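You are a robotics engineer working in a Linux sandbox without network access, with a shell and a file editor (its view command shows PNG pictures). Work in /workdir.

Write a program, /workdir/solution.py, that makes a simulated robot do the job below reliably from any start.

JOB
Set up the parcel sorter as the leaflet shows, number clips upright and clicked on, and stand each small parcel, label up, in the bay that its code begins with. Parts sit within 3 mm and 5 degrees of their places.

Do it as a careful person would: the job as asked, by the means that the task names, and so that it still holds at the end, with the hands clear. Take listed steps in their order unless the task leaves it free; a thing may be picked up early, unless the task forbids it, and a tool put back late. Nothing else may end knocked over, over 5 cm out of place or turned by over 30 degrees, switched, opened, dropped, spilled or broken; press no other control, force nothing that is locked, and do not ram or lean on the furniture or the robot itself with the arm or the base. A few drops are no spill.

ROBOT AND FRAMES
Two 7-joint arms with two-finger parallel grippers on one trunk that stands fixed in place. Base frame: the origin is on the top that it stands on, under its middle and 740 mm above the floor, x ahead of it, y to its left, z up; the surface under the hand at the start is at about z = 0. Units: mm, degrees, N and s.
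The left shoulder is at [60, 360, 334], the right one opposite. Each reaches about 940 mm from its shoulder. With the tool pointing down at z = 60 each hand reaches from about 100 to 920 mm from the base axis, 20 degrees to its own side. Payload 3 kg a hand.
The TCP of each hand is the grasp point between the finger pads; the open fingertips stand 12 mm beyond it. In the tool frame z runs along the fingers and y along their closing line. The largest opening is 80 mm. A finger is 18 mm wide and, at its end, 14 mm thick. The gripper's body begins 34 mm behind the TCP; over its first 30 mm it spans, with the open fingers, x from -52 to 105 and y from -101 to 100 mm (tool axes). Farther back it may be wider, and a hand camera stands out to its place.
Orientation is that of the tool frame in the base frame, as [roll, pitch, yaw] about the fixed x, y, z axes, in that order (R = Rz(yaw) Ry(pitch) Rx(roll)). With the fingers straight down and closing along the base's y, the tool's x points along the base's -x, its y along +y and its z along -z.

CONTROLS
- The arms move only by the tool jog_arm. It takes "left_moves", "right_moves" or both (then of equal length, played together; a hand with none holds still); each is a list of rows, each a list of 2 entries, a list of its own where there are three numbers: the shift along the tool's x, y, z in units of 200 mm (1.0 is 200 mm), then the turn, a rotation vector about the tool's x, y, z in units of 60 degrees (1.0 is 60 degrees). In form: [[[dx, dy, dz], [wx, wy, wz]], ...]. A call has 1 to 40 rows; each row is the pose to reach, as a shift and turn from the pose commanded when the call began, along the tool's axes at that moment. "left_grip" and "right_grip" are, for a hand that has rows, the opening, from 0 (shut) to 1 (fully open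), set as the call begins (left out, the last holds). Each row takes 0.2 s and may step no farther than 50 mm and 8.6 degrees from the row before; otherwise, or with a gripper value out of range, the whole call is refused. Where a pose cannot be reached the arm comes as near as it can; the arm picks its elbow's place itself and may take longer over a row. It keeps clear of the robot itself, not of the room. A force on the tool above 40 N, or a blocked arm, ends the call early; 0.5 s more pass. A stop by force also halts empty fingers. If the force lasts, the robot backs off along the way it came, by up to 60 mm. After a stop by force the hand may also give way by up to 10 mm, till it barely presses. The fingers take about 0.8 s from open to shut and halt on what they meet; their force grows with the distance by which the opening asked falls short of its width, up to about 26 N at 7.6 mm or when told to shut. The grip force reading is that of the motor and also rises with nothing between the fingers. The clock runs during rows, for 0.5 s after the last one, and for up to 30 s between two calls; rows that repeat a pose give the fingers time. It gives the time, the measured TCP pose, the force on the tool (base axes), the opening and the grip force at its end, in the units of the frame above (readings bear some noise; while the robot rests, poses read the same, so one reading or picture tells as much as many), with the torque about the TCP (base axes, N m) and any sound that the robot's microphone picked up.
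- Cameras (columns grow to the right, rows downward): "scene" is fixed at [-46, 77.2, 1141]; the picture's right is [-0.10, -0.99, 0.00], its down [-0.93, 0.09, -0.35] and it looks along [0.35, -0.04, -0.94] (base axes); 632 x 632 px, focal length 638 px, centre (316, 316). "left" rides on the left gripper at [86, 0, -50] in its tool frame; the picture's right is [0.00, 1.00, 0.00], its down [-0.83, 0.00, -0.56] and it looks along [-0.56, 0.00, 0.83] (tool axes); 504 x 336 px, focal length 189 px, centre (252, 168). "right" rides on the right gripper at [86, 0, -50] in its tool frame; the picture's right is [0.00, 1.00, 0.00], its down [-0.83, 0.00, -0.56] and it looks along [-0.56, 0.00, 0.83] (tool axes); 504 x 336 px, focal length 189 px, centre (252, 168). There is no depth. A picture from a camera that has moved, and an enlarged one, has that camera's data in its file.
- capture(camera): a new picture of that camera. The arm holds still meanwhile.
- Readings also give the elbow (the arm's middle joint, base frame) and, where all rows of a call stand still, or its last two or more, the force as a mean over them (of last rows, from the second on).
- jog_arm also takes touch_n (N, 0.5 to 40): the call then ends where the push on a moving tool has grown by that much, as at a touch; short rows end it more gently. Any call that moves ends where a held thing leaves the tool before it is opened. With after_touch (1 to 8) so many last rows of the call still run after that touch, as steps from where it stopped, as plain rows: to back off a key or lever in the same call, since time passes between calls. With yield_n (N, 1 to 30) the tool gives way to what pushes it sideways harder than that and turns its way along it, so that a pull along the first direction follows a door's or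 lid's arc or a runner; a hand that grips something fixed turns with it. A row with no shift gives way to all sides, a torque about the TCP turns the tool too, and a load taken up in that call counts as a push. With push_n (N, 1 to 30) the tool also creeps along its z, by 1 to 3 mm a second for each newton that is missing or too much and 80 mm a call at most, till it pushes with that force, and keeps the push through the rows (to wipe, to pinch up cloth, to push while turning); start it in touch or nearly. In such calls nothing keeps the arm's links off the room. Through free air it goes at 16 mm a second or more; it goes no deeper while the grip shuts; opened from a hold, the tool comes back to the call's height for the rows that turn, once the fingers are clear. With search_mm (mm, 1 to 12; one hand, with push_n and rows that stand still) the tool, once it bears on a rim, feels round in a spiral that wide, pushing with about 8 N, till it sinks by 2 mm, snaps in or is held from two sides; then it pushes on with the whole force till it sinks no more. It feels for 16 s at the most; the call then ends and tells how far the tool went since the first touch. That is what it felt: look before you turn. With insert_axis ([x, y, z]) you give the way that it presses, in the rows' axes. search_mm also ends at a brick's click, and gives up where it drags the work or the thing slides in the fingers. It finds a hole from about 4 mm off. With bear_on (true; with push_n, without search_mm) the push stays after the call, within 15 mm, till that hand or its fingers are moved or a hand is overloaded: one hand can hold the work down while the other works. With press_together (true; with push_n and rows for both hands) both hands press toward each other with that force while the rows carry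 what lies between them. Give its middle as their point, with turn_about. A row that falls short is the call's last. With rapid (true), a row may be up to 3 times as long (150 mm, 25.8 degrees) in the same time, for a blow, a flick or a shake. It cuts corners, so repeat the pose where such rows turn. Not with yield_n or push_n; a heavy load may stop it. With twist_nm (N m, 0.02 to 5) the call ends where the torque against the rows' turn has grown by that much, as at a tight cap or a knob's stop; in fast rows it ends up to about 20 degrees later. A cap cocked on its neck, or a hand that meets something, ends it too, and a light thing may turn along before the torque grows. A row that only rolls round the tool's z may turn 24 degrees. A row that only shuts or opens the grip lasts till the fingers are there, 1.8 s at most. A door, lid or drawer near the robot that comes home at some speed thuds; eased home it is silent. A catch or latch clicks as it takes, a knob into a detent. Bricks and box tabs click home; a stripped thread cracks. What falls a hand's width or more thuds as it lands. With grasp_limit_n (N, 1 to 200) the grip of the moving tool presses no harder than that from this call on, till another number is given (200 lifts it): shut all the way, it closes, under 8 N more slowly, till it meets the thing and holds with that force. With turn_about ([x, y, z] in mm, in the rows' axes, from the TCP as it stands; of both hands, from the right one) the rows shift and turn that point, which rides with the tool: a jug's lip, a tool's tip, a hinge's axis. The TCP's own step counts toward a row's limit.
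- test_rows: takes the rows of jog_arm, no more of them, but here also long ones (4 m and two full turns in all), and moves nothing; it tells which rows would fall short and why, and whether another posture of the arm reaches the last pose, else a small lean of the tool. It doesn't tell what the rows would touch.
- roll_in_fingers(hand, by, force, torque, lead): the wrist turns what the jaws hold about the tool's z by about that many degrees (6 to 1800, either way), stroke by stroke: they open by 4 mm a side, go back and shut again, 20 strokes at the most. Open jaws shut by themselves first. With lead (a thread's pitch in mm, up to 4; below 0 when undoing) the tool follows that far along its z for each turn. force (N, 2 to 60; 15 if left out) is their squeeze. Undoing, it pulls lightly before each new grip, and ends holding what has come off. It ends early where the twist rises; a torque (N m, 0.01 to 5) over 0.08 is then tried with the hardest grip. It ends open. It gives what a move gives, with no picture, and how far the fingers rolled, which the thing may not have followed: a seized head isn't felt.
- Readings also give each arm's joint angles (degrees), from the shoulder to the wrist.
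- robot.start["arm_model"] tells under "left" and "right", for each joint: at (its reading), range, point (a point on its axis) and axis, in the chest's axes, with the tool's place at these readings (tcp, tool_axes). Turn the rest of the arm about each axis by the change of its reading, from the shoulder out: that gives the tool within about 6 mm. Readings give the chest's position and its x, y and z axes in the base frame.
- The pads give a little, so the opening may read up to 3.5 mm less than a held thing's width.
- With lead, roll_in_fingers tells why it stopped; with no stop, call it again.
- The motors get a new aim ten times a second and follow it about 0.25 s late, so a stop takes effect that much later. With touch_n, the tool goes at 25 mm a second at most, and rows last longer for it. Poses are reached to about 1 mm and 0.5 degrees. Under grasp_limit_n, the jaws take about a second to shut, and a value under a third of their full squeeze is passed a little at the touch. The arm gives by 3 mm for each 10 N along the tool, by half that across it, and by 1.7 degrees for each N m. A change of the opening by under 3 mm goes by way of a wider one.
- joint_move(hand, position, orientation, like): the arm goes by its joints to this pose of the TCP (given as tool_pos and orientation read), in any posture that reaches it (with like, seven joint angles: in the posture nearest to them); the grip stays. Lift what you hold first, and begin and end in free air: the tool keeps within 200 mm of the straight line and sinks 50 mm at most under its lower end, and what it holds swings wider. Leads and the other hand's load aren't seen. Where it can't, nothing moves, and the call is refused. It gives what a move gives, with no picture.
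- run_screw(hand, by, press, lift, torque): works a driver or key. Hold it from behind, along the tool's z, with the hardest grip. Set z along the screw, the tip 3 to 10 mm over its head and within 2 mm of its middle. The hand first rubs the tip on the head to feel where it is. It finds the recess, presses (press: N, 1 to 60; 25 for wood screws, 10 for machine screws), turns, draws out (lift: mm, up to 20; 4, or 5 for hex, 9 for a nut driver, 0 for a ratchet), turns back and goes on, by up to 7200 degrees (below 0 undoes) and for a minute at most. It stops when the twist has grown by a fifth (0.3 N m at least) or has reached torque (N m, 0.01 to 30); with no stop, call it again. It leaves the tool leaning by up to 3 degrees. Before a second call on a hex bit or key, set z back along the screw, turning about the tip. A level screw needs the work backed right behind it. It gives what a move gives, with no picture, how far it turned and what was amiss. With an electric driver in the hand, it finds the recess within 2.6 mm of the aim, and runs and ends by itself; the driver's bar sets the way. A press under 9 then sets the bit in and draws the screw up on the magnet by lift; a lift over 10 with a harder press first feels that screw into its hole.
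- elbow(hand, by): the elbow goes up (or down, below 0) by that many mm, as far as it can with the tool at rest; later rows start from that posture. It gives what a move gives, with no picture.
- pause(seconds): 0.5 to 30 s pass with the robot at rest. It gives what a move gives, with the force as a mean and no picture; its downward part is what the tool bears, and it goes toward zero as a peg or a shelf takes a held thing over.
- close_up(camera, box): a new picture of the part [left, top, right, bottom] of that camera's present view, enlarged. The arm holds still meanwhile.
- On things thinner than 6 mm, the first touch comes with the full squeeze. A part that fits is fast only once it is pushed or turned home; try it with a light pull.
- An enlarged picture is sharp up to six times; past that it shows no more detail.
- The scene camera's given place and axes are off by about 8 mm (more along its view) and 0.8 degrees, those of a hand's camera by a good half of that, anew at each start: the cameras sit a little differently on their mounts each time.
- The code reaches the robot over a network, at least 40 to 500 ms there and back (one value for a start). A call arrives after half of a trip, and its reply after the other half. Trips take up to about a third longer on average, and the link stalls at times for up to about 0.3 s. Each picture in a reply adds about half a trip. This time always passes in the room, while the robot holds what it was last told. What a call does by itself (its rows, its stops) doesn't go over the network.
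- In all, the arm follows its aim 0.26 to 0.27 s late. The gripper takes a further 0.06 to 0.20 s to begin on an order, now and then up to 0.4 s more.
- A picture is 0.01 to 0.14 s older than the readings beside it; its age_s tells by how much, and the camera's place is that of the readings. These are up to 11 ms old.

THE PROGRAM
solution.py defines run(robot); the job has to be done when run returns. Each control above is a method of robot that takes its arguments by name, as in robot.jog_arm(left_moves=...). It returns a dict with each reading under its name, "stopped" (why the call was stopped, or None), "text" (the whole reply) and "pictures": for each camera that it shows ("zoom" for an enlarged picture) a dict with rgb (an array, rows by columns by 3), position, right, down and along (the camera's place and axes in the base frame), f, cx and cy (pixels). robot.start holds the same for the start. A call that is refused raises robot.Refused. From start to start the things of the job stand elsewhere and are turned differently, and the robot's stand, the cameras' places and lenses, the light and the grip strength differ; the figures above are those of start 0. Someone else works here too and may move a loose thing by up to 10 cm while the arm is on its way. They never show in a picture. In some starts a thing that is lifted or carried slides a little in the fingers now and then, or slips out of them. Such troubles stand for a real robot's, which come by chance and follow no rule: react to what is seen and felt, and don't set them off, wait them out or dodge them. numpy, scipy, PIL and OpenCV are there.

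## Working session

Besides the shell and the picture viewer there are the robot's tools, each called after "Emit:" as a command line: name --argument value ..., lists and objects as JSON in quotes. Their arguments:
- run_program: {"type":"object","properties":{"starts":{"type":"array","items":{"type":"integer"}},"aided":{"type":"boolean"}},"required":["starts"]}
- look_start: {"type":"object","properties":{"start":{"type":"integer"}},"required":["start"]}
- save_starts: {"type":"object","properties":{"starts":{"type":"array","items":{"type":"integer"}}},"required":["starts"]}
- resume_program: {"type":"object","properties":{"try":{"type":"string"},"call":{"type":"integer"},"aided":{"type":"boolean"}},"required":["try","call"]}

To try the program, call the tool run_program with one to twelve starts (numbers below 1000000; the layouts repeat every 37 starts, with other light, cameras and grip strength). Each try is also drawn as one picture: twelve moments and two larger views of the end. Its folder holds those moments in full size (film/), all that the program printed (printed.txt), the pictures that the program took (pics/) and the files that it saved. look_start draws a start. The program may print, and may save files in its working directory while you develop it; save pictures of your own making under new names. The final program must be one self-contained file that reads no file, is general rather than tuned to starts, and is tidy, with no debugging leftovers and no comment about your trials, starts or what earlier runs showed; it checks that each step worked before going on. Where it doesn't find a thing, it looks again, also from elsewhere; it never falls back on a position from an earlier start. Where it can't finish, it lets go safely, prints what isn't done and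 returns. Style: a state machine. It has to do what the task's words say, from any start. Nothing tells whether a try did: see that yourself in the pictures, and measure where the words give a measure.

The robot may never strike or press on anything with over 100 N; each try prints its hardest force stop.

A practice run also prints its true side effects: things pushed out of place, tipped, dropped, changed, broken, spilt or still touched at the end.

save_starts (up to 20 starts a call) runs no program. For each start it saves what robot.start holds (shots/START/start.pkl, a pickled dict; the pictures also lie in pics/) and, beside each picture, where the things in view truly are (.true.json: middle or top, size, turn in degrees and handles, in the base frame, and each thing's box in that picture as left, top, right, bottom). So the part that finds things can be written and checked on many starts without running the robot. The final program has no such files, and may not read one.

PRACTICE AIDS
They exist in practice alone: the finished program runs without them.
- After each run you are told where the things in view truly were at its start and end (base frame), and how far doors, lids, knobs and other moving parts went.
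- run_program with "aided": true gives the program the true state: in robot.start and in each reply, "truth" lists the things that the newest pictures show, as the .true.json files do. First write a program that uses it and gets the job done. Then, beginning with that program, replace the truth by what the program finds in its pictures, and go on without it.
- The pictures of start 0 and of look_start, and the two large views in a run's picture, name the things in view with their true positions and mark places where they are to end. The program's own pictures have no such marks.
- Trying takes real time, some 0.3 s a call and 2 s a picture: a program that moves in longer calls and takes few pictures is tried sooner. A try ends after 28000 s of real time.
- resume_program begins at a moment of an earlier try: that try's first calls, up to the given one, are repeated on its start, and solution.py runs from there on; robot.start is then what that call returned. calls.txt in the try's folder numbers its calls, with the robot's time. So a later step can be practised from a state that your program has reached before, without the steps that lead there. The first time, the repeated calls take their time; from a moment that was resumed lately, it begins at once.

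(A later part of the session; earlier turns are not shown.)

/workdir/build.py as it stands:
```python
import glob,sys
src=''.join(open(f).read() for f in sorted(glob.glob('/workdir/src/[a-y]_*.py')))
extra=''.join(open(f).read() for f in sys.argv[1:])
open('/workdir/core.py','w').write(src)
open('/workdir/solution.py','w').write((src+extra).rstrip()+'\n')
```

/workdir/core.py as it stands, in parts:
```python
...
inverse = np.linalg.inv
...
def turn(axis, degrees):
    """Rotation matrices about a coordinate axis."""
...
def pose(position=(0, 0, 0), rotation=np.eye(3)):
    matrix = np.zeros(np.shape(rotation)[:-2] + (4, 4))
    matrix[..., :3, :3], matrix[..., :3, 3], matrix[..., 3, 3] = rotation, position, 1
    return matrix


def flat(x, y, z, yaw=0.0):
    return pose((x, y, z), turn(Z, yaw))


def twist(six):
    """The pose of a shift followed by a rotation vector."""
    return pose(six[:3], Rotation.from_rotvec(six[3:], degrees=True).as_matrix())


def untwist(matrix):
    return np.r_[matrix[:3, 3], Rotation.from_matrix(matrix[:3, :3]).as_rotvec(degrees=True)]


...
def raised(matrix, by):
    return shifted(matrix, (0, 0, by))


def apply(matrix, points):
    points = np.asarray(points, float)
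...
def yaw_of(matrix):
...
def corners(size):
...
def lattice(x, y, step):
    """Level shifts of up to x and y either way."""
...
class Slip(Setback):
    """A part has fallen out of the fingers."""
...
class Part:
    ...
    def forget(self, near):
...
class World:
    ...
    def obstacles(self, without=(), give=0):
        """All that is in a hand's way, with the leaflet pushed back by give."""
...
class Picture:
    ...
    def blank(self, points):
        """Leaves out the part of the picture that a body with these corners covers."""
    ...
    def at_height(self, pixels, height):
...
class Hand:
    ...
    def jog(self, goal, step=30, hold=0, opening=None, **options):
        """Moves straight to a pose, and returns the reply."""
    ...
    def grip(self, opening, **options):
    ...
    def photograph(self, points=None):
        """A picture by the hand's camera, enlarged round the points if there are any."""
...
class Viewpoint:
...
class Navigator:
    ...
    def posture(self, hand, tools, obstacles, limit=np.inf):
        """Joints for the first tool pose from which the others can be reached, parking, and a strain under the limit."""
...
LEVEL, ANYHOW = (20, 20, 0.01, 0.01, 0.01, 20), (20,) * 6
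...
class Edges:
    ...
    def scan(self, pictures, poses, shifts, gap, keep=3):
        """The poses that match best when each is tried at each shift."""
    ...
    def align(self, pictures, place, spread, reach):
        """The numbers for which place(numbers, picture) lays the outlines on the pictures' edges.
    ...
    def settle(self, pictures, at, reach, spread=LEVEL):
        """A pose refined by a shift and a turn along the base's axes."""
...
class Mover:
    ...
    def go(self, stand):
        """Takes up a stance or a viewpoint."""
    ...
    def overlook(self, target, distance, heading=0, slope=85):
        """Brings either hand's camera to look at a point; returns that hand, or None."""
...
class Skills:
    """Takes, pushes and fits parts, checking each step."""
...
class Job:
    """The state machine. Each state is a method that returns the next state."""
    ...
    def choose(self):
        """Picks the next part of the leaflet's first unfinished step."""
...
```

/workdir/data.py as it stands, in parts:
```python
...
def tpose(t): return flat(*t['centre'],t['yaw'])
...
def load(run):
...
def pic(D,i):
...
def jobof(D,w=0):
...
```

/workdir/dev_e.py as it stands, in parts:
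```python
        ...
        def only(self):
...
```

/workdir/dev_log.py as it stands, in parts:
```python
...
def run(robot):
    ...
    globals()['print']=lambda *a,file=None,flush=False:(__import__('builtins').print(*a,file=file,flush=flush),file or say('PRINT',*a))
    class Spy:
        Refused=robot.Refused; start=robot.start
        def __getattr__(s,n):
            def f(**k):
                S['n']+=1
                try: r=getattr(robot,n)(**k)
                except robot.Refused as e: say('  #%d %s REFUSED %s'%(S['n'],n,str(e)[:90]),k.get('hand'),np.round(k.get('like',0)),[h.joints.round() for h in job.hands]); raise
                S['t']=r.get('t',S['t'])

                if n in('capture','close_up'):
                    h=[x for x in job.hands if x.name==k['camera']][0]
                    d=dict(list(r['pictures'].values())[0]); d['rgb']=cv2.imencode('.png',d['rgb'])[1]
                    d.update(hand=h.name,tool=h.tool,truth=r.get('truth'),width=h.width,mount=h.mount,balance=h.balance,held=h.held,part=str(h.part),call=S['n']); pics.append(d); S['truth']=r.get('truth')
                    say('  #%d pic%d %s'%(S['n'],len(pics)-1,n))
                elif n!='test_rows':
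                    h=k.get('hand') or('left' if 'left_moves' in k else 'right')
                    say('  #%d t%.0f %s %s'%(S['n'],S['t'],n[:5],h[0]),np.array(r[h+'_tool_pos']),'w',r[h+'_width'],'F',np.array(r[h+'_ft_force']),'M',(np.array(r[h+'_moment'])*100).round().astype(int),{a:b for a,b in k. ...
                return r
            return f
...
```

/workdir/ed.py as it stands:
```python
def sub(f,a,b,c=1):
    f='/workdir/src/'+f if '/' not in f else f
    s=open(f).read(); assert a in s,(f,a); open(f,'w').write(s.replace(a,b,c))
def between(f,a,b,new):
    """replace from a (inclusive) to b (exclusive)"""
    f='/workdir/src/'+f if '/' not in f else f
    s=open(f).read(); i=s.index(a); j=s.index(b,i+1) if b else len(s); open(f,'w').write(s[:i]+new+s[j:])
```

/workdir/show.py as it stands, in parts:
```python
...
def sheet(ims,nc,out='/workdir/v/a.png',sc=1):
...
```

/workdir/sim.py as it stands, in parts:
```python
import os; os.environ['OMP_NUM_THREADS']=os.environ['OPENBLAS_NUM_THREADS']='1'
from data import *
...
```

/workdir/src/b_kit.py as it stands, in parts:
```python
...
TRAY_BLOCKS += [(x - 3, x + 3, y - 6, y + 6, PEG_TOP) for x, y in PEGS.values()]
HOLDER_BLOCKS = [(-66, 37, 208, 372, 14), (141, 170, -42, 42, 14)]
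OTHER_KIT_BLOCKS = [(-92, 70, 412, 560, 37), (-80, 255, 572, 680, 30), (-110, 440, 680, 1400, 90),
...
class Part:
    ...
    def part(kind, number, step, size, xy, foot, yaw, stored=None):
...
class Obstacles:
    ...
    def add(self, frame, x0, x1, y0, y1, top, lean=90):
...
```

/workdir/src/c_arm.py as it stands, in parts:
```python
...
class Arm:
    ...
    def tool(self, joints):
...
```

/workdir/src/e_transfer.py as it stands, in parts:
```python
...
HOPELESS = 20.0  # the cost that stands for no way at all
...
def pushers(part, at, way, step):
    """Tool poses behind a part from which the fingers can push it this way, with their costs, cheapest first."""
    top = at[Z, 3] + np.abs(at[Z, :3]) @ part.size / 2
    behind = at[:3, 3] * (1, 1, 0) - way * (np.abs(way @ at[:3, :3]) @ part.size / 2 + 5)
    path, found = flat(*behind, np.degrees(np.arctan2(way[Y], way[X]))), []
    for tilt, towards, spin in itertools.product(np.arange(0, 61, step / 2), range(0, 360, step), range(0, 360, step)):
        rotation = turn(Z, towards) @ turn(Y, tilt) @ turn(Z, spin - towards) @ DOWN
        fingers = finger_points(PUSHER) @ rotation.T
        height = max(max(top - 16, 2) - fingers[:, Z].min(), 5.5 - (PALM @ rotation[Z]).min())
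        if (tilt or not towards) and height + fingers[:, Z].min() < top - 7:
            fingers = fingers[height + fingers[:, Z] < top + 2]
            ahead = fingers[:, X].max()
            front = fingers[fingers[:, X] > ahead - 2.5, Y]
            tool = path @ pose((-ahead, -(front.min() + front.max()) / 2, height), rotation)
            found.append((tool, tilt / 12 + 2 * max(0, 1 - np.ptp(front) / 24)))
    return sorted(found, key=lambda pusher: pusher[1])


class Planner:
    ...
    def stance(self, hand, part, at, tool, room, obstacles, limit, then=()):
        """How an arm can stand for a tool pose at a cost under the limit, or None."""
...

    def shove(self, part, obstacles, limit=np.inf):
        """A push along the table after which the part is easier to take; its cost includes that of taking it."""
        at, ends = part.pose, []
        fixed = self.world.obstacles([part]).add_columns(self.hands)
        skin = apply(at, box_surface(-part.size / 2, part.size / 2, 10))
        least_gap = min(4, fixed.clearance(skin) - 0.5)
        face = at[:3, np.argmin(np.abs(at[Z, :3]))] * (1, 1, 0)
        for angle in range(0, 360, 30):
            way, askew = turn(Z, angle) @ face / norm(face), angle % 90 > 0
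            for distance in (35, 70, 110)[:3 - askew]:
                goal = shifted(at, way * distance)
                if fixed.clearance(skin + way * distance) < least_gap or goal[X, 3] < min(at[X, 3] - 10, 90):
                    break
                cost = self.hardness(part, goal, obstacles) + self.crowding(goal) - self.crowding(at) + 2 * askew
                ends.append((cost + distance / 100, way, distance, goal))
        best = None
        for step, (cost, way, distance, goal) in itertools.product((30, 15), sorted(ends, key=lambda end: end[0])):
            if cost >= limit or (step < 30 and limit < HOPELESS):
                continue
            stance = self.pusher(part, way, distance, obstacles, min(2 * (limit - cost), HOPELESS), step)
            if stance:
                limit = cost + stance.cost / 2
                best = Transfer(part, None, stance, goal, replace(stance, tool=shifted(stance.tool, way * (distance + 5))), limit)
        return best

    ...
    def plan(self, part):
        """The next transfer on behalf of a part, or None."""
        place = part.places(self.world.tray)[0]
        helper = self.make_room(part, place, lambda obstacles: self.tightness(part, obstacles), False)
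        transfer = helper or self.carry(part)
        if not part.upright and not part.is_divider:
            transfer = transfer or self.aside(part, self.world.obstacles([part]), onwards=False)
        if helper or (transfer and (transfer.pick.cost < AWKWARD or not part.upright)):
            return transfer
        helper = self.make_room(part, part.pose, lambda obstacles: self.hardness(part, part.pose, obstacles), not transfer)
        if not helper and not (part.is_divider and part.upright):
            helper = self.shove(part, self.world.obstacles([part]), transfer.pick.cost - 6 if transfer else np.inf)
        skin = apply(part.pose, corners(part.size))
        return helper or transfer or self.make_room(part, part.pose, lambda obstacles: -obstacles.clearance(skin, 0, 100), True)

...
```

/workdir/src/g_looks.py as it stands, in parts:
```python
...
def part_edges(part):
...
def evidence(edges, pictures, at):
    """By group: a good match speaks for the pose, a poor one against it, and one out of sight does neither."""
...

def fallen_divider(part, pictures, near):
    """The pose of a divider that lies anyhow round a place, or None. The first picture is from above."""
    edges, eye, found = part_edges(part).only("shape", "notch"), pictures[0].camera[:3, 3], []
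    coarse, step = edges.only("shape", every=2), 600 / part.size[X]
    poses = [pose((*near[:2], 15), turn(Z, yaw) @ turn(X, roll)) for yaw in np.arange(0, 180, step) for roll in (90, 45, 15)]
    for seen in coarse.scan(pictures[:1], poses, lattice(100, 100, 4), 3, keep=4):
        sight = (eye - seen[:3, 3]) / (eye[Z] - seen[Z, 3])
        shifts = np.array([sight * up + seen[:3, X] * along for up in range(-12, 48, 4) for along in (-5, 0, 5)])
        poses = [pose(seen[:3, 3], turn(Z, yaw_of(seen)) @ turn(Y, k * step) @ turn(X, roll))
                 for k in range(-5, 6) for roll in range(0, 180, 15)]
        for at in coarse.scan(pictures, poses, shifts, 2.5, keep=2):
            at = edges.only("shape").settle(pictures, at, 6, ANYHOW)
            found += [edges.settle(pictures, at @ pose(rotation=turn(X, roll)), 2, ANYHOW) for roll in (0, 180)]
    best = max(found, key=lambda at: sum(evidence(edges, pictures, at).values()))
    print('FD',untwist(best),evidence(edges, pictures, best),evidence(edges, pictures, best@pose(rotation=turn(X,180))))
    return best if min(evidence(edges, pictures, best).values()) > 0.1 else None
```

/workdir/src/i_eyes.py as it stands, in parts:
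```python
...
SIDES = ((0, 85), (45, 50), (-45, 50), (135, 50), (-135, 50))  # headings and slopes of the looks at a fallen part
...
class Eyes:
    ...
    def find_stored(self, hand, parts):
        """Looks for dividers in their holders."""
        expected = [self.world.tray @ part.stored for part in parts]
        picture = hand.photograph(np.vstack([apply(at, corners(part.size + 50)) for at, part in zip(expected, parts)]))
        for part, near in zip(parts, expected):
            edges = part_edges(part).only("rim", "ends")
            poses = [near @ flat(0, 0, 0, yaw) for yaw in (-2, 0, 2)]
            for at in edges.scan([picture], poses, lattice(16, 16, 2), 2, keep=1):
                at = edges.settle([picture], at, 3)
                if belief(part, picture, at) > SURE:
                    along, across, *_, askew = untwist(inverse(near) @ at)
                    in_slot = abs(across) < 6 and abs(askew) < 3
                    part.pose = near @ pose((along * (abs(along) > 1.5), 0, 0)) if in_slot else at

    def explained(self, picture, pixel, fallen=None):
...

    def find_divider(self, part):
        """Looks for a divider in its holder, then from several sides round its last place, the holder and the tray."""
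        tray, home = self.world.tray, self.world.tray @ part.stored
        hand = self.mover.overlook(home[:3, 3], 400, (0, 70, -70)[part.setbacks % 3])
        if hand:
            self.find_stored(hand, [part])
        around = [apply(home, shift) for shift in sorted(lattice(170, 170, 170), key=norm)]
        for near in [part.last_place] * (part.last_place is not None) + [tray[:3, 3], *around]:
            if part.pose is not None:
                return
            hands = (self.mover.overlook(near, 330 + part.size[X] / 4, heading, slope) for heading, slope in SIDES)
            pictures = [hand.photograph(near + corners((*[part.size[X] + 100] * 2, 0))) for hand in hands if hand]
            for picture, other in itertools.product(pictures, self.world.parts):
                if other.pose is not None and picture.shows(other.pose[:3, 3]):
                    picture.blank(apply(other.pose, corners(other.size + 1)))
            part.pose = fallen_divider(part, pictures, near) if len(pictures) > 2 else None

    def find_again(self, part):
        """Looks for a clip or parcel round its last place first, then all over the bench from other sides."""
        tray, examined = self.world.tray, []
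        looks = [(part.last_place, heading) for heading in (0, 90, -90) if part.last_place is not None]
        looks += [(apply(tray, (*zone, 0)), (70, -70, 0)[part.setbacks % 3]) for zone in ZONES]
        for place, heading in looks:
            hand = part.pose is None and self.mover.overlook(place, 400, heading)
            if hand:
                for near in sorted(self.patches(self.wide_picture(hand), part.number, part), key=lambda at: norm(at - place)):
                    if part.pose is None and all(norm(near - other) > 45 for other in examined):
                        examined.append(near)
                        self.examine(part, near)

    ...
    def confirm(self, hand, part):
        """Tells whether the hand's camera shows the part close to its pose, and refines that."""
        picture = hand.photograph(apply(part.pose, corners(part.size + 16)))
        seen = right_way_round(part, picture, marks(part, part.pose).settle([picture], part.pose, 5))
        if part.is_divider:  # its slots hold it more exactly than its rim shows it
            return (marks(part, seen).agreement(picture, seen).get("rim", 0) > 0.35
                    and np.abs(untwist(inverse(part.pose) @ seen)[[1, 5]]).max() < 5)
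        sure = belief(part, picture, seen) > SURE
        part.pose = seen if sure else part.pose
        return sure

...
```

```bash
cd /workdir && cat > ev.sh <<'EOF'
#!/bin/bash
# compact events
awk '/pic[0-9]/{p=$2} /^(plan|PRINT|hand_over)/{print p, $0}' runs/$1*/trace.txt | grep -v "Not done: [cp]" | sed -E "s/np\.(str_|float64)//g; s/([0-9]\.[0-9][0-9])[0-9]+/\1/g; s/short divider /S/g; s/long divider/L/g; s/PRINT //; s/Setback: //; s/[(')]//g; s/ +/ /g; s/goal.*//" | cut -c1-${W:-130}
EOF
chmod +x ev.sh; ./ev.sh 048_start222 | head -24; ./ev.sh 048_start223 | head -40
```

```text
pic27 plan S1 -> TS1 right grasp P[ 0. 0. 12.][180. 0. 180.] cost 0.7 pick 0.5 open 17 put 0.0 open 13 
pic28 S1 DROPPED.
pic42 FD [297. 289.6 19.8 -97.8 -5.5 5. ] {notch: 0.63, shape: 0.60} {notch: -0.19, shape: 0.60}
pic42 plan S2 -> TS2 right grasp P[ 0. 0. 18.][180. 0. 180.] cost 2.7 pick 2.4 open 17 put 0.1 open 13 
pic43 S2 DROPPED.
pic59 FD [296.8 289.6 20.1 -97.2 -5.7 4.8] {notch: 0.63, shape: 0.61} {notch: -0.21, shape: 0.61}
pic65 FD [313.2 336.8 19.2 82.9 6.1 6.5] {notch: 0.64, shape: 0.62} {notch: -0.30, shape: 0.62}
pic65 plan S3 -> TS3 right grasp P[ 0. 0. 18.][180. 0. 0.] cost 3.3 pick 2.8 open 17 put 0.0 open 13 
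pic66 S3 DROPPED.
pic82 FD [296.8 289.7 19.5 -96.9 -5.7 4.8] {notch: 0.62, shape: 0.62} {notch: -0.21, shape: 0.62}
pic88 FD [ 297.7 364.9 22.7 0.1 108.4 -142. ] {notch: 0.61, shape: 0.58} {notch: -0.27, shape: 0.58}
pic94 FD [313.2 336.5 18.7 83.2 5.2 6.2] {notch: 0.64, shape: 0.62} {notch: -0.26, shape: 0.62}
pic94 plan S4 -> TS4 left grasp P[ 0. 0. 21.][180. -25. 180.] cost 12.2 pick 10.6 open 8 put 1.1 open 13 
pic95 S4 DROPPED.
pic113 FD [296.8 289.7 19.8 -97. -5.7 4.9] {notch: 0.63, shape: 0.61} {notch: -0.20, shape: 0.61}
pic119 FD [297.4 364.8 23. 75. -0.1 1.4] {notch: 0.59, shape: 0.59} {notch: -0.28, shape: 0.59}
pic125 FD [313.2 336.6 18.9 82.1 5.2 6.2] {notch: 0.64, shape: 0.62} {notch: -0.24, shape: 0.62}
pic126 plan S4 -> None cpu0.7
pic126 there is no way to move S4.
pic126 plan S4 -> None cpu0.7
pic126 there is no way to move S4.
pic126 plan S4 -> None cpu0.7
pic126 there is no way to move S4.
pic126 plan S1 -> TS1 left grasp None cost 11.5 pick 6.8 open 5 put 6.8 open 5 
pic28 plan S1 -> TS1 right grasp P[ 0. 0. 12.][180. 0. 180.] cost 1.4 pick 1.2 open 17 put 0.1 open 13 
pic29 S1 DROPPED.
pic41 FD [319.3 301.4 1.4 84. -0.3 -0.1] {notch: 0.11, shape: 0.26} {notch: -0.19, shape: 0.26}
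pic41 plan S2 -> TS2 right grasp P[ 0. 0. 21.][180. 0. 180.] cost 2.5 pick 2.1 open 23 put 0.1 open 13 
pic42 S2 DROPPED.
pic55 FD [313.8 391. 19.1 -0.2 135.6 117.9] {notch: 0.25, shape: 0.63} {notch: -0.14, shape: 0.63}
pic61 FD [ 293.3 314.5 58.8 -123.1 -5. 2.4] {notch: 0.03, shape: 0.21} {notch: -0.19, shape: 0.21}
pic66 FD [267.3 43. 12.4 -69.5 -67.7 78.3] {notch: -0.26, shape: 0.05} {notch: -0.31, shape: 0.05}
pic71 FD [319.1 300.7 2.1 84.9 -0. -0.1] {notch: 0.13, shape: 0.24} {notch: -0.24, shape: 0.24}
pic71 plan S3 -> TS3 left grasp P[25. 0. 21.][180. 15. 0.] cost 7.4 pick 6.7 open 23 put 0.4 open 13 
pic72 S3 DROPPED.
pic87 FD [ 293.9 315.6 60.8 -129.6 -5.2 2.3] {notch: 0.01, shape: 0.26} {notch: -0.07, shape: 0.26}
pic92 FD [272. 172.6 28.1 36.4 63.9 80. ] {notch: -0.14, shape: -0.04} {notch: -0.26, shape: -0.04}
pic97 FD [301.8 412.7 24.3 71.2 2.2 1.9] {notch: 0.60, shape: 0.60} {notch: -0.26, shape: 0.60}
pic103 FD [314.2 389.4 14.6 -0. 151.2 96.3] {notch: 0.27, shape: 0.51} {notch: -0.29, shape: 0.51}
pic109 FD [293.1 328.3 33.5 0. -0.1 4.5] {notch: 0.17, shape: 0.14} {notch: -0.10, shape: 0.14}
pic109 plan S3 -> TS3 right grasp P[ 0. 0. 12.][180. 0. 180.] cost 1.5 pick 1.1 open 23 put 0.0 open 13 
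pic111 plan S4 -> TS4 left grasp P[25. 0. 18.][180. -15. 180.] cost 9.7 pick 8.7 open 8 put 0.4 open 13 
pic112 S4 DROPPED.
pic126 FD [301.8 412.5 22.5 77.1 2.3 2. ] {notch: 0.64, shape: 0.51} {notch: -0.32, shape: 0.51}
pic132 FD [324.2 487.2 12.3 -0.1 159.3 83.4] {notch: 0.44, shape: 0.55} {notch: -0.09, shape: 0.55}
pic138 FD [313.9 391. 18.7 -90.5 0.2 -0.3] {notch: 0.0, shape: 0.60} {notch: -0.22, shape: 0.60}
pic143 FD [278.4 137.7 23.9 -38.5 -42.2 78.7] {notch: -0.23, shape: -0.03} {notch: -0.31, shape: -0.03}
pic148 FD [311.9 508.6 39.7 18.8 -0.1 -0.3] {notch: 0.17, shape: 0.15} {notch: 0.02, shape: 0.15}
pic148 plan S4 -> TS4 left grasp P[25. 0. 18.][180. -15. 180.] cost 4.9 pick 3.9 open 46 put 0.4 open 13 
pic149 S4 is not where it was.
pic164 FD [302. 412.4 22.8 78.7 2.1 2.5] {notch: 0.64, shape: 0.53} {notch: -0.29, shape: 0.53}
pic170 FD [324. 487.3 11.9 -0.1 159.2 83.8] {notch: 0.37, shape: 0.57} {notch: -0.02, shape: 0.57}
pic170 plan S4 -> TS4 left grasp P[25. 0. 18.][180. 15. 0.] cost 5.1 pick 4.1 open 46 put 0.4 open 13 
pic171 S4 is not where it was.
pic186 FD [301.9 412.2 22.7 78.2 2.3 2.3] {notch: 0.64, shape: 0.52} {notch: -0.29, shape: 0.52}
pic192 FD [ 323.9 487.1 12. -124.5 -0. 0. ] {notch: 0.37, shape: 0.57} {notch: -0.04, shape: 0.57}
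pic192 plan S4 -> TS4 left grasp P[ 0. 0. 18.][180. -25. 180.] cost 6.0 pick 3.4 open 46 put 2.1 open 13 
pic193 S4 is not where it was.
pic208 FD [302.1 412.8 23.7 71.6 2.1 1.9] {notch: 0.62, shape: 0.57} {notch: -0.32, shape: 0.57}
pic214 FD [323.9 487.2 12. -0.1 159.2 83.9] {notch: 0.37, shape: 0.57} {notch: -0.04, shape: 0.57}
pic214 plan S4 -> TS4 left grasp P[50. 0. 18.][180. 0. 180.] cost 6.1 pick 5.4 open 46 put 0.1 open 13 
pic215 S4 is not where it was.
pic230 FD [302. 412.9 23.5 71.5 2.2 1.9] {notch: 0.62, shape: 0.57} {notch: -0.31, shape: 0.57}
pic236 FD [ 324.1 487.3 12. -124.5 -0.1 -0.1] {notch: 0.37, shape: 0.57} {notch: -0.03, shape: 0.57}
```

```bash
cd /workdir && python - <<'EOF'
from data import *
from show import sheet
ims=[]
for r,I in (('048_start222',(38,40,109,111,126,127)),('048_start223',(37,39,53,122,129,149))):
    D=load(r)
    for i in I:
        ims.append(cv2.putText(pic(D,i).rgb.clip(0,255).astype(np.uint8),r[-3:]+':%d'%i,(5,20),0,.7,(255,0,255),2))
        if i in (38,109,37,122): print(r,i,[(t['centre'],t['yaw'],t['tilt']) for t in D['pics'][i]['truth'] if 'short' in t['name']])
sheet(ims,3,sc=1)
EOF
grep -A12 "pic126" runs/048_start222/trace.txt | cut -c1-150 | tail -5; grep -A4 "pic127" runs/048_start222/trace.txt | cut -c1-150
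```

```text
048_start222 38 [([296.0, 402.0, 22.0], 0.0, 0), ([296.0, 364.0, 22.0], 0.0, 0), ([296.0, 326.0, 22.0], 0.0, 0), ([297.0, 289.0, 19.0], 7.0, 90)]
048_start222 109 [([297.0, 394.0, 34.0], 0.0, 0), ([298.0, 364.0, 22.0], 1.0, 82), ([313.0, 336.0, 19.0], 7.0, 90), ([297.0, 289.0, 19.0], 7.0, 90)]
048_start223 37 [([296.0, 452.0, 22.0], 0.0, 0), ([296.0, 414.0, 22.0], 0.0, 0), ([296.0, 376.0, 22.0], 0.0, 0), ([293.0, 328.0, 34.0], 4.0, 0)]
048_start223 122 [([324.0, 485.0, 11.0], 0.0, 118), ([302.0, 412.0, 23.0], 3.0, 78), ([314.0, 390.0, 19.0], 0.0, 90), ([311.0, 53.0, 24.0], 0.0, 0)]
plan short divider 1 -> T(short divider 1 left grasp None cost 11.5 pick 6.8 open 5 put 6.8 open 5 goal P[262.  285.7  19.8][-97.2  -0.1   6.6]) cpu2.
  #318 t505 joint l [396.5 301.9  88.5] w 79.9 F [-0.7  0.2  0. ] M [3 0 3]    [ -9   4  17 157   5  35 -50]
  #319 pic127 close_up
confirm left short divider 1 -> False cpu0.0
    truth short divider [297.0, 289.0, 19.0] 7.0 90 err [-0.2  0.7  0.8] off place [-14.1  76.4  -4.8]
  #319 pic127 close_up
confirm left short divider 1 -> False cpu0.0
    truth short divider [297.0, 289.0, 19.0] 7.0 90 err [-0.2  0.7  0.8] off place [-14.1  76.4  -4.8]
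push SETBACK short divider 1 is not where it was
PRINT Setback: short divider 1 is not where it was.
```

View /workdir/v/a.png

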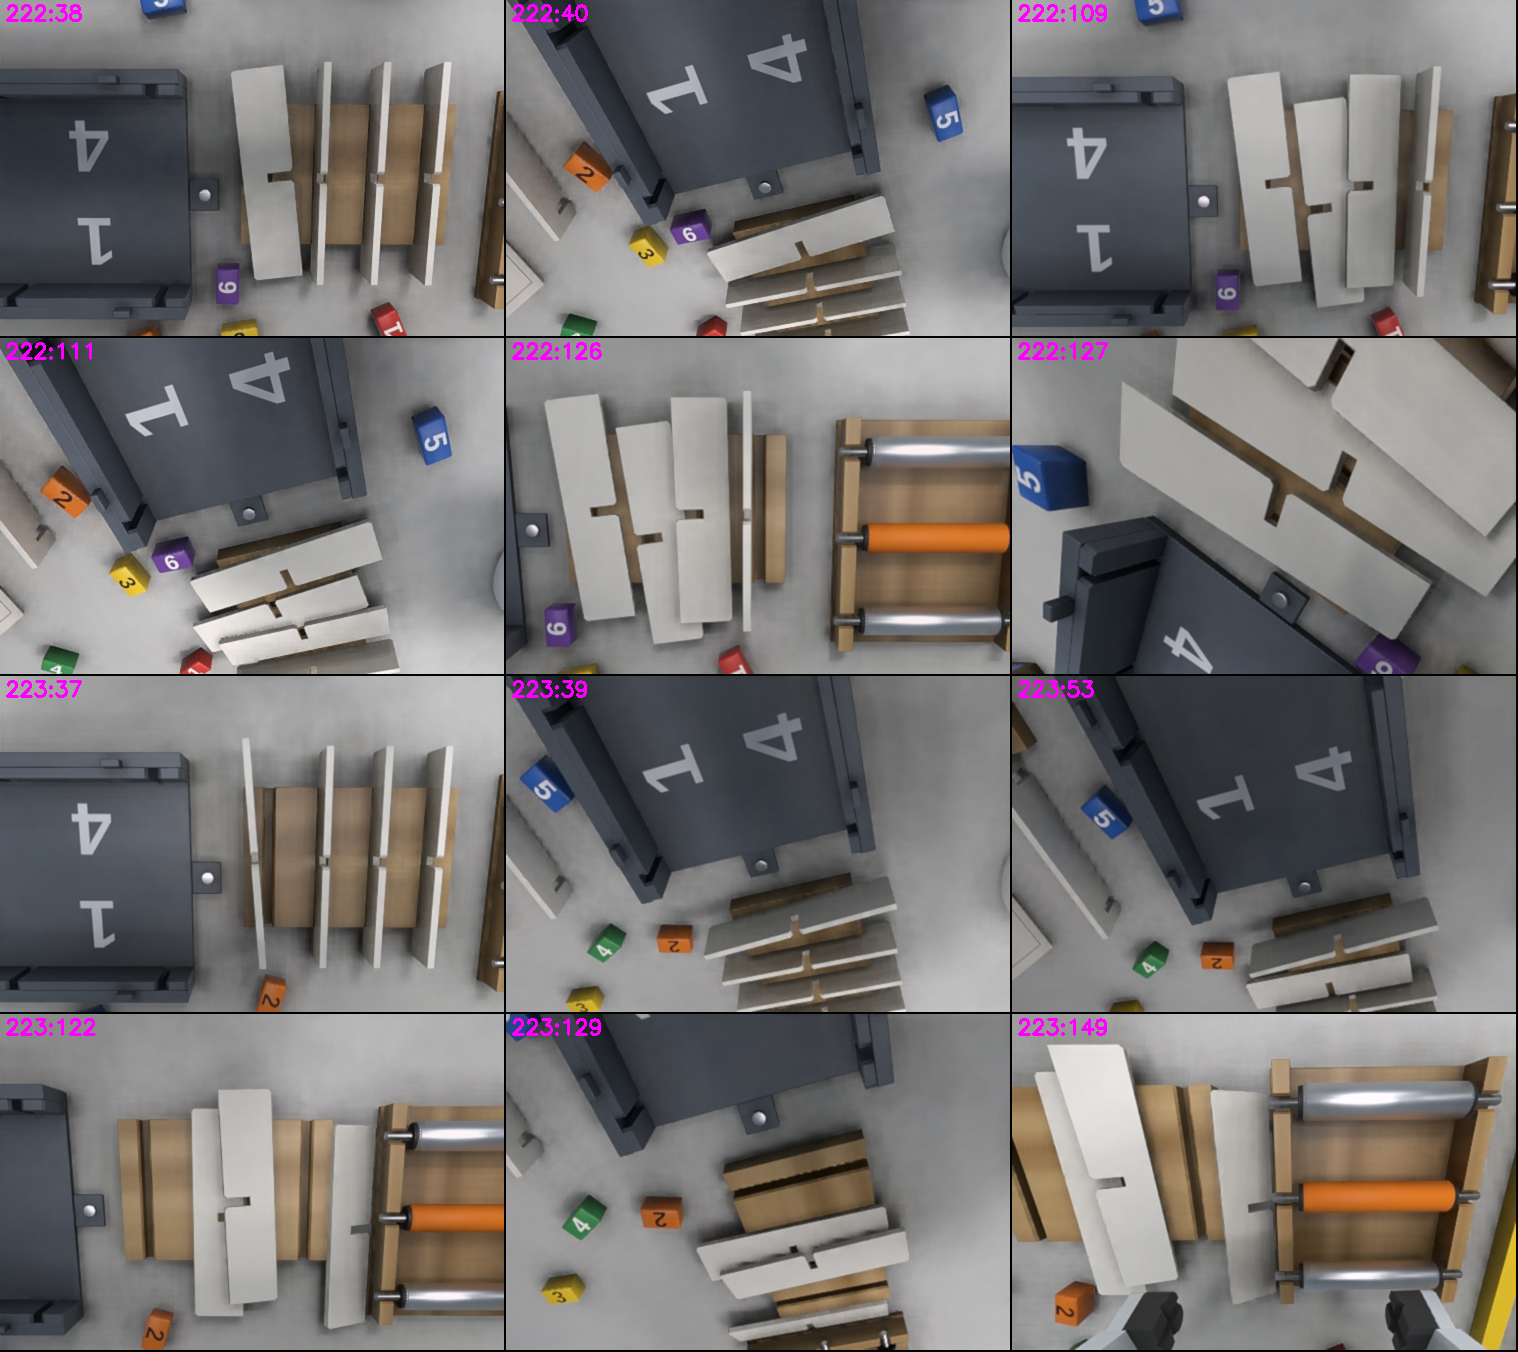

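```bash
cd /workdir && cat > e.py <<'EOF'
from ed import *
sub('b_kit.py','[(-66, 37, 208, 372, 14), (141, 170, -42, 42, 14)]','[(-66, 37, 208, 372, 16), (141, 170, -42, 42, 16)]')
between('g_looks.py','def fallen_divider',None,'''def divider_sightings(part, edges, pictures, near, rolls, gap):
    """Rough poses of a divider round a place: the first picture, from above, gives the line of sight, and all the height."""
    eye, step = pictures[0].camera[:3, 3], 200 * gap / part.size[X]
    poses = [pose((*near[:2], 25), turn(Z, yaw) @ turn(X, roll)) for yaw in np.arange(0, 180, step) for roll in rolls[:2]]
    for seen in edges.scan(pictures[:1], poses, lattice(100, 100, 1.3 * gap), gap):
        sight = (eye - seen[:3, 3]) / (eye[Z] - seen[Z, 3])
        shifts = np.array([sight * up + seen[:3, X] * along for up in range(-22, 40, 3) for along in (-5, 0, 5)])
        poses = [pose(seen[:3, 3], turn(Z, yaw_of(seen)) @ turn(Y, k * step) @ turn(X, roll)) for k in range(-5, 6) for roll in rolls]
        yield from edges.scan(pictures, poses, shifts, gap, keep=2)


def lying_divider(part, pictures, near):
    """The pose of a divider that shows one of its faces from above, or None."""
    edges, found = part_edges(part).only("shape", "notch"), []
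    for at in divider_sightings(part, edges.only("shape", every=2), pictures, near, (90, 45, 30, 60, 75, 105, 120, 135, 150), 3):
        at = edges.only("shape").settle(pictures, at, 6, ANYHOW)
        found += [edges.settle(pictures, at @ pose(rotation=turn(X, roll)), 2, ANYHOW) for roll in (0, 180)]
    best = max(found, key=lambda at: sum(evidence(edges, pictures, at).values()))
    scores = evidence(edges, pictures, best)
    print('FD',untwist(best),scores)
    return best if scores["shape"] > 0.3 and sum(scores.values()) > 0.5 else None


def standing_divider(part, pictures, near):
    """The pose of a divider that stands on its edge, or None."""
    edges, found = part_edges(part).only("rim", "ends"), []
    for at in divider_sightings(part, edges.only("rim", "ends", every=3), pictures, near, (0,), 2):
        found.append(at @ twist(edges.align(pictures, lambda six, _: at @ twist(six), (20, 20, 20, 0.01, 5, 20), 5)))
    best = max(found, key=lambda at: sum(evidence(edges, pictures, at).values()))
    scores = evidence(edges, pictures, best)
    print('SD',untwist(best),scores)
    return best if scores["rim"] > 0.4 and scores["ends"] > 0 else None

''')
sub('i_eyes.py','''                    along, across, *_, askew = untwist(inverse(near) @ at)
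                    in_slot = abs(across) < 6 and abs(askew) < 3
                    part.pose = near @ pose((along * (abs(along) > 1.5), 0, 0)) if in_slot else at
''','''                    part.pose = in_groove(near, at)
''')
sub('g_looks.py','''def divider_sightings''','''def in_groove(groove, at):
    """The pose of a divider, made exact if it is in a holder's groove."""
    along, across, up = apply(inverse(groove), at[:3, 3])
    held = max(abs(across), abs(up)) < 6 and abs(groove[:3, Y] @ at[:3, X]) < 0.05 and abs(at[Z, X]) < 0.03
    return groove @ pose((along * (abs(along) > 1.5), 0, 0)) if held else at


def divider_sightings''')
between('i_eyes.py','    def find_divider','    def find_again','''    def find_divider(self, part):
        """Looks for a divider from several sides: at its last place, at its holder, in the tray and round the holder."""
        tray, home = self.world.tray, self.world.tray @ part.stored
        around = [apply(home, shift) for shift in lattice(170, 170, 170) if shift.any()]
        for near in [part.last_place] * (part.last_place is not None) + [home[:3, 3], tray[:3, 3], *around]:
            distance, area = 330 + part.size[X] / 4, near + corners((part.size[X] + 100, part.size[X] + 100, 0))
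            hands = (self.mover.overlook(near, distance, heading + 20 * part.setbacks, slope) for heading, slope in SIDES)
            pictures = [hand.photograph(area) for hand in hands if hand]
            for picture, other in itertools.product(pictures, self.world.parts):
                if other.pose is not None and other.is_divider:
                    picture.blank(apply(other.pose, corners(other.size + 1)))
            for find in (standing_divider, lying_divider) if len(pictures) > 1 else ():
                at = find(part, pictures, near)
                if at is not None:
                    part.pose = in_groove(home, at) if find is standing_divider else at
                    return

''')
sub('i_eyes.py','''        if part.is_divider:  # its slots''','''        if part.is_divider and part.upright:  # its slots''')
sub('e_transfer.py','.min() < top - 7:','.min() < max(top - 7, 3):')
EOF
python e.py; python build.py dev_e.py dev_log.py
cat > t.py <<'EOF'
import os; os.environ['OMP_NUM_THREADS']=os.environ['OPENBLAS_NUM_THREADS']='1'
from data import *
import time,io,contextlib,re,multiprocessing as mp
DD={r:load('048_start'+r) for r in ('222','223')}
def one(a):
    r,i,k,known=a; D=DD[r]; job=jobof(D); W=job.world; part=W.parts[k]
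    pics=[pic(D,j) for j in range(i-4,i+1)]; T=[t for t in D['pics'][i-4]['truth'] if 'divider' in t['name']]
    for p in pics:
        for t in T:
            if t['tilt']==0 and t['centre'][2]<25: p.blank(apply(tpose(t),corners(np.add(t['size'],1))))
    near=pics[0].at_height(pics[0].size/2,0); s=io.StringIO(); t=time.time()
    with contextlib.redirect_stdout(s): a=standing_divider(part,pics,near); b=lying_divider(part,pics,near)
    return '%s %d %ds %s %s\n   '%(r,i,time.time()-t,a is not None,b is not None)+re.sub(r"np\.(str_|float64)|(?<=\.\d\d)\d+|[(')]",'',s.getvalue()).replace('\n','\n   ')+str([(t['centre'],t['yaw'],t['tilt']) for t in T if t['name']==part.kind and (t['tilt'] or t['centre'][2]>25)])
n1,n2=len(DD['222']['pics']),len(DD['223']['pics'])
import subprocess
def last(r): return int(subprocess.getoutput("./ev.sh 048_start%s | grep ' FD ' | tail -1 | cut -d' ' -f1"%r)[3:])
with mp.Pool(2) as pool:
    for r in pool.imap(one,[('222',42,0,0),('222',113,0,0),('223',41,0,0),('223',55,0,0),('223',66,0,0),('223',132,0,0),('223',143,0,0),('222',last('222'),4,0),('223',last('223'),4,0),('223',66,4,0)]): print(r,flush=True)
EOF
python t.py; cat sim6.txt | grep -c FAIL; wc -l sim6.txt; cut -d' ' -f2 sim6.txt | tr '\n' ' '
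```

```text
222 42 3s False True
   SD [382.62 186.68  22.75   0.    -0.    89.97] {ends: 0.19, rim: 0.26}
   FD [297.01 289.58  19.83 -97.82  -5.5    5.05] {notch: 0.63, shape: 0.60}
   [([297.0, 289.0, 19.0], 7.0, 90)]
222 113 3s False True
   SD [295.14 304.97   2.49  -0.02  -0.14   6.68] {ends: 0.62, rim: 0.16}
   FD [296.8  289.72  19.84 -97.04  -5.68   4.86] {notch: 0.63, shape: 0.61}
   [([297.0, 394.0, 34.0], 0.0, 0), ([298.0, 364.0, 22.0], 1.0, 82), ([313.0, 336.0, 19.0], 7.0, 90), ([297.0, 289.0, 19.0], 7.0, 90)]
223 41 3s True False
   SD [293.19 328.17  33.33   0.    -0.05   4.43] {ends: 0.60, rim: 0.63}
   FD [ 318.78  300.76    2.71    2.7   119.86 -133.73] {notch: 0.19, shape: 0.24}
   [([293.0, 328.0, 34.0], 4.0, 0)]
223 55 3s True False
   SD [293.19 328.35  33.17   0.01  -0.13   4.48] {ends: 0.57, rim: 0.62}
   FD [ 317.55  301.68    0.93   -0.87 -119.72  134.3 ] {notch: 0.07, shape: 0.30}
   [([314.0, 390.0, 19.0], 0.0, 90), ([293.0, 328.0, 34.0], 4.0, 0)]
223 66 3s True False
   SD [382.56 157.71  23.51   0.08  -0.12  89.99] {ends: 0.23, rim: 0.44}
   FD [270.59 139.07  29.29  34.45  56.76  82.82] {notch: -0.22, shape: 0.01}
   [([314.0, 390.0, 19.0], 0.0, 90), ([293.0, 328.0, 34.0], 4.0, 0)]
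223 132 3s False True
   SD [323.71 472.87   0.31   0.     2.33  -1.08] {ends: 0.09, rim: 0.15}
   FD [302.14 412.95  23.32  71.27   2.16   1.93] {notch: 0.62, shape: 0.57}
   [([324.0, 485.0, 11.0], 0.0, 118), ([302.0, 412.0, 23.0], 3.0, 78), ([314.0, 390.0, 19.0], 0.0, 90)]
223 143 4s False False
   SD [382.46  53.78  23.07   0.13  -0.13  89.9 ] {ends: -0.06, rim: 0.49}
   FD [275.75  63.43   5.68  66.96  65.2   71.53] {notch: 0.08, shape: 0.08}
   [([324.0, 485.0, 11.0], 0.0, 118), ([302.0, 412.0, 23.0], 3.0, 78), ([314.0, 390.0, 19.0], 0.0, 90)]
222 949 12s False True
   SD [443.75  57.01   2.43  -0.11   0.14  77.12] {ends: 0.45, rim: 0.16}
   FD [459.46  53.46  19.19 -72.75 -57.97  60.79] {notch: 0.64, shape: 0.62}
   [([460.0, 53.0, 19.0], -103.0, 90)]
223 654 11s True False
   SD [318.69 113.77  50.01  -7.41   6.84  93.4 ] {ends: 0.59, rim: 0.61}
   FD [261.16 101.31   2.26  76.65  80.14  61.68] {notch: -0.12, shape: 0.20}
   [([319.0, 113.0, 51.0], -86.0, 9)]
223 66 12s False False
   SD [382.59 124.38  23.56   0.07  -0.22  89.96] {ends: 0.35, rim: 0.34}
   FD [275.7   53.6    4.64  64.28  64.44  72.35] {notch: 0.19, shape: -0.08}
   []
0
37 sim6.txt
[6s] [7s] [7s] [7s] [2s] [69s] [23s] [7s] [9s] [14s] [6s] [5s] [21s] [17s] [16s] [4s] [12s] [14s] [18s] [8s] [21s] [170s] [32s] [5s] [8s] [35s] [11s] [9s] [45s] [3s] [37s] [20s] [178s] [91s] [23s] [95s] [43s] 
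```

```bash
cd /workdir && grep -E "^(21|32|33|35) " sim6.txt | cut -c1-420; cat > e.py <<'EOF'
from ed import *
sub('g_looks.py','scores["rim"] > 0.4 and scores["ends"] > 0 else','scores["rim"] > 0.4 and sum(scores.values()) > 0.85 else')
sub('g_looks.py','scores["shape"] > 0.3 and sum','scores["shape"] > 0.35 and sum')
sub('e_transfer.py','def shove(self, part, obstacles, limit=np.inf):','def shove(self, part, obstacles, limit=np.inf, steps=(30,)):')
sub('e_transfer.py','itertools.product((30, 15), sorted(ends','itertools.product(steps, sorted(ends')
sub('e_transfer.py','(step < 30 and limit < HOPELESS)','(step < steps[0] and limit < HOPELESS)')
sub('e_transfer.py','''            helper = self.shove(part, self.world.obstacles([part]), transfer.pick.cost - 6 if transfer else np.inf)
''','''            limit, steps = (transfer.pick.cost - 6, (30,)) if transfer else (np.inf, (30, 15))
            helper = self.shove(part, self.world.obstacles([part]), limit, steps)
''')
EOF
python e.py; cat > dev_e.py <<'EOF'


def _plate_drops(N,T=1500):
    put=Skills.put; R=[]; choose=Job.choose
    def dropping(self,stance,goal,final):
        hand=stance.hand; part=hand.part; W=self.world
        if not R: R.append(np.random.default_rng(int(abs(hand.tool[:3,3].sum())*100))); R.append(R[0].integers(1,5))
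        r=R[0]
        if final and part.is_divider and getattr(part,'dropped',0)<N[part.number>0] and part.number in (0,R[1]):
            part.dropped=getattr(part,'dropped',0)+1
            if r.random()<0.25: self.mover.go(stance)
            elif part.dropped==1: hand.jog(raised(hand.aim,-r.uniform(0,35)))
            else:
                for yaw in (0,180):
                    f=self.mover.navigator.posture(hand,[raised(W.tray@W.parts[r.integers(4) if part.number else 4].stored@flat(0,0,0,yaw)@inverse(hand.held),r.uniform(45,90))],W.obstacles([part]),8)
                    if f: self.mover.go(Viewpoint(hand,0,0,*f)); break
                else: self.mover.go(stance)
            at=hand.aim@hand.held
            hand.jog(at@pose((r.uniform(-5,5),r.choice((-1,1))*r.uniform(3,12),0),turn(Z,r.normal(0,3))@turn(Y,r.normal(0,4))@turn(X,r.normal(0,6)))@inverse(hand.held))
            hand.part=None; hand.grip(80,hold=8); part.forget(hand.tool); part.setbacks=0
            raise Slip(f'{part} DROPPED')
        return put(self,stance,goal,final)
    Skills.put=dropping
    def limited(self):
        for p in self.world.parts[5:]: p.setbacks=99
        for p in self.world.parts[:5]:
            if p.setbacks>3: p.setbacks=99
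        if self.hands[0].readings['t']>T or all(p.done or p.setbacks>50 for p in self.world.parts):
            del self.world.parts[5:]; return None
        return choose(self)
    Job.choose=limited
_plate_drops((1,2),1100)
EOF
python build.py dev_e.py dev_log.py; sed -i "/print('[FS]D'/s/^.*$/    note(untwist(best),scores)/" src/g_looks.py; sed -i "s/^    class Spy:/    globals()['note']=lambda *a:say('PRINT NOTE',*a)\n    class Spy:/" dev_log.py; python build.py dev_e.py dev_log.py
```

```text
21 [170s] L0(465,-444) r6+3; C5(508,-205)>(480,-100) l0+0 g12; C5(480,-100) r5+4; C6(427,-347) r8+2; P4(526,-691)>(520,-80) r0+0; P5(59,-619)>(240,-780) r6+0; P5(240,-780) r2+12
32 [178s] C2(136,-235)~>(160,-60) l9+1; C4(426,-297) r8+2; C5(398,-107)>(440,-40) l0+0; P3(124,-514)>(440,-40) r12+0; P4(416,-615) r4+6; P5(430,-810)>(500,-20) r0+0; P5(500,-20) l2+8; P6(127,-681)>(520,80) r2+0
33 [91s] L0(465,-445) r6+4; C3(413,-274) r10+1; C5(541,-64) r5+4; P4(366,-918)>(520,-100) r0+0; P5(399,-665) r2+12
35 [95s] L0(465,-445) r6+4; C4(167,-504)>(440,-160) r17+0; C5(493,-58) r5+4; P3(45,-611)>(520,-100) r5+0; P4(410,-710)>(520,-100) r0+0; P5(547,-798) r1+14
```

Emit:
run_program --starts '[222,223]' --aided true

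```text
start 222: the program ran to its end; ended at 517 s after 384 calls; force stops 0; side effects: none; picture: runs/049_start222/film.png
truly, at the start (base frame, mm): short divider middle [296.0, 402.0, 22.0], turned 0.0 degrees; short divider middle [296.0, 364.0, 22.0], turned 0.0 degrees; short divider middle [296.0, 326.0, 22.0], turned 0.0 degrees; short divider middle [296.0, 288.0, 22.0], turned 0.0 degrees; long divider middle [466.0, 55.0, 22.0], turned -90.0 degrees; small parcel middle [451.0, -278.0, 31.0], turned -73.0 degrees; small parcel middle [568.0, -369.0, 36.0], turned 31.0 degrees; small parcel middle [278.0, -234.0, 28.0], turned 27.0 degrees; small parcel middle [314.0, -402.0, 34.0], turned 133.0 degrees; small parcel middle [145.0, -34.0, 29.0], turned -136.0 degrees; small parcel middle [192.0, -350.0, 38.0], turned 88.0 degrees; number clip middle [411.0, 386.0, 10.0], turned -155.0 degrees; number clip middle [427.0, 192.0, 10.0], turned 115.0 degrees; number clip middle [420.0, 269.0, 10.0], turned 99.0 degrees; number clip middle [538.0, 347.0, 10.0], turned 138.0 degrees; number clip middle [179.0, 218.0, 10.0], turned 99.0 degrees
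truly, at the end (base frame, mm): short divider middle [311.0, -102.0, 24.0], turned 0.0 degrees; short divider middle [311.0, 2.0, 24.0], turned 0.0 degrees; short divider middle [311.0, 107.0, 24.0], turned 0.0 degrees; short divider middle [311.0, 212.0, 24.0], turned 0.0 degrees; long divider middle [311.0, 55.0, 24.0], turned -90.0 degrees; small parcel middle [451.0, -278.0, 31.0], turned -73.0 degrees; small parcel middle [568.0, -369.0, 36.0], turned 31.0 degrees; small parcel middle [278.0, -234.0, 28.0], turned 27.0 degrees; small parcel middle [314.0, -402.0, 34.0], turned 133.0 degrees; small parcel middle [145.0, -34.0, 29.0], turned -136.0 degrees; small parcel middle [192.0, -350.0, 38.0], turned 88.0 degrees; number clip middle [411.0, 386.0, 10.0], turned -155.0 degrees; number clip middle [427.0, 192.0, 10.0], turned 115.0 degrees; number clip middle [420.0, 269.0, 10.0], turned 99.0 degrees; number clip middle [538.0, 347.0, 10.0], turned 138.0 degrees; number clip middle [179.0, 218.0, 10.0], turned 99.0 degrees
Setback: short divider 3 DROPPED.
Setback: short divider 3 DROPPED.
Setback: long divider DROPPED.
off
calls 384 pics 62 t 516.8

start 223: the program ran to its end; ended at 568 s after 318 calls; force stops 0; side effects: none; picture: runs/049_start223/film.png
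truly, at the start (base frame, mm): short divider middle [296.0, 452.0, 22.0], turned 0.0 degrees; short divider middle [296.0, 414.0, 22.0], turned 0.0 degrees; short divider middle [296.0, 376.0, 22.0], turned 0.0 degrees; short divider middle [296.0, 338.0, 22.0], turned 0.0 degrees; long divider middle [466.0, 105.0, 22.0], turned -90.0 degrees; small parcel middle [315.0, -340.0, 31.0], turned 101.0 degrees; small parcel middle [457.0, -316.0, 36.0], turned 5.0 degrees; small parcel middle [350.0, -194.0, 28.0], turned 42.0 degrees; small parcel middle [523.0, -223.0, 34.0], turned 105.0 degrees; small parcel middle [127.0, 39.0, 29.0], turned -167.0 degrees; small parcel middle [246.0, -187.0, 38.0], turned 70.0 degrees; number clip middle [468.0, 551.0, 10.0], turned -64.0 degrees; number clip middle [403.0, 341.0, 10.0], turned -17.0 degrees; number clip middle [523.0, 391.0, 10.0], turned 175.0 degrees; number clip middle [463.0, 330.0, 10.0], turned -153.0 degrees; number clip middle [425.0, 196.0, 10.0], turned 107.0 degrees
truly, at the end (base frame, mm): short divider middle [312.0, -53.0, 24.0], turned 0.0 degrees; short divider middle [299.0, 413.0, 19.0], turned -4.0 degrees; short divider middle [311.0, 157.0, 24.0], turned 0.0 degrees; short divider middle [311.0, 262.0, 24.0], turned 0.0 degrees; long divider middle [312.0, 105.0, 24.0], turned -90.0 degrees; small parcel middle [315.0, -340.0, 31.0], turned 101.0 degrees; small parcel middle [457.0, -316.0, 36.0], turned 5.0 degrees; small parcel middle [350.0, -194.0, 28.0], turned 42.0 degrees; small parcel middle [523.0, -223.0, 34.0], turned 105.0 degrees; small parcel middle [127.0, 39.0, 29.0], turned -167.0 degrees; small parcel middle [246.0, -187.0, 38.0], turned 70.0 degrees; number clip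 middle [468.0, 551.0, 10.0], turned -64.0 degrees; number clip middle [403.0, 341.0, 10.0], turned -17.0 degrees; number clip middle [523.0, 391.0, 10.0], turned 175.0 degrees; number clip middle [463.0, 330.0, 10.0], turned -153.0 degrees; number clip middle [425.0, 196.0, 10.0], turned 107.0 degrees
Setback: short divider 3 DROPPED.
Setback: there is no way to move short divider 3.
Setback: there is no way to move short divider 3.
Setback: long divider DROPPED.
Not done: short divider 3.
off
calls 318 pics 63 t 567.5
```

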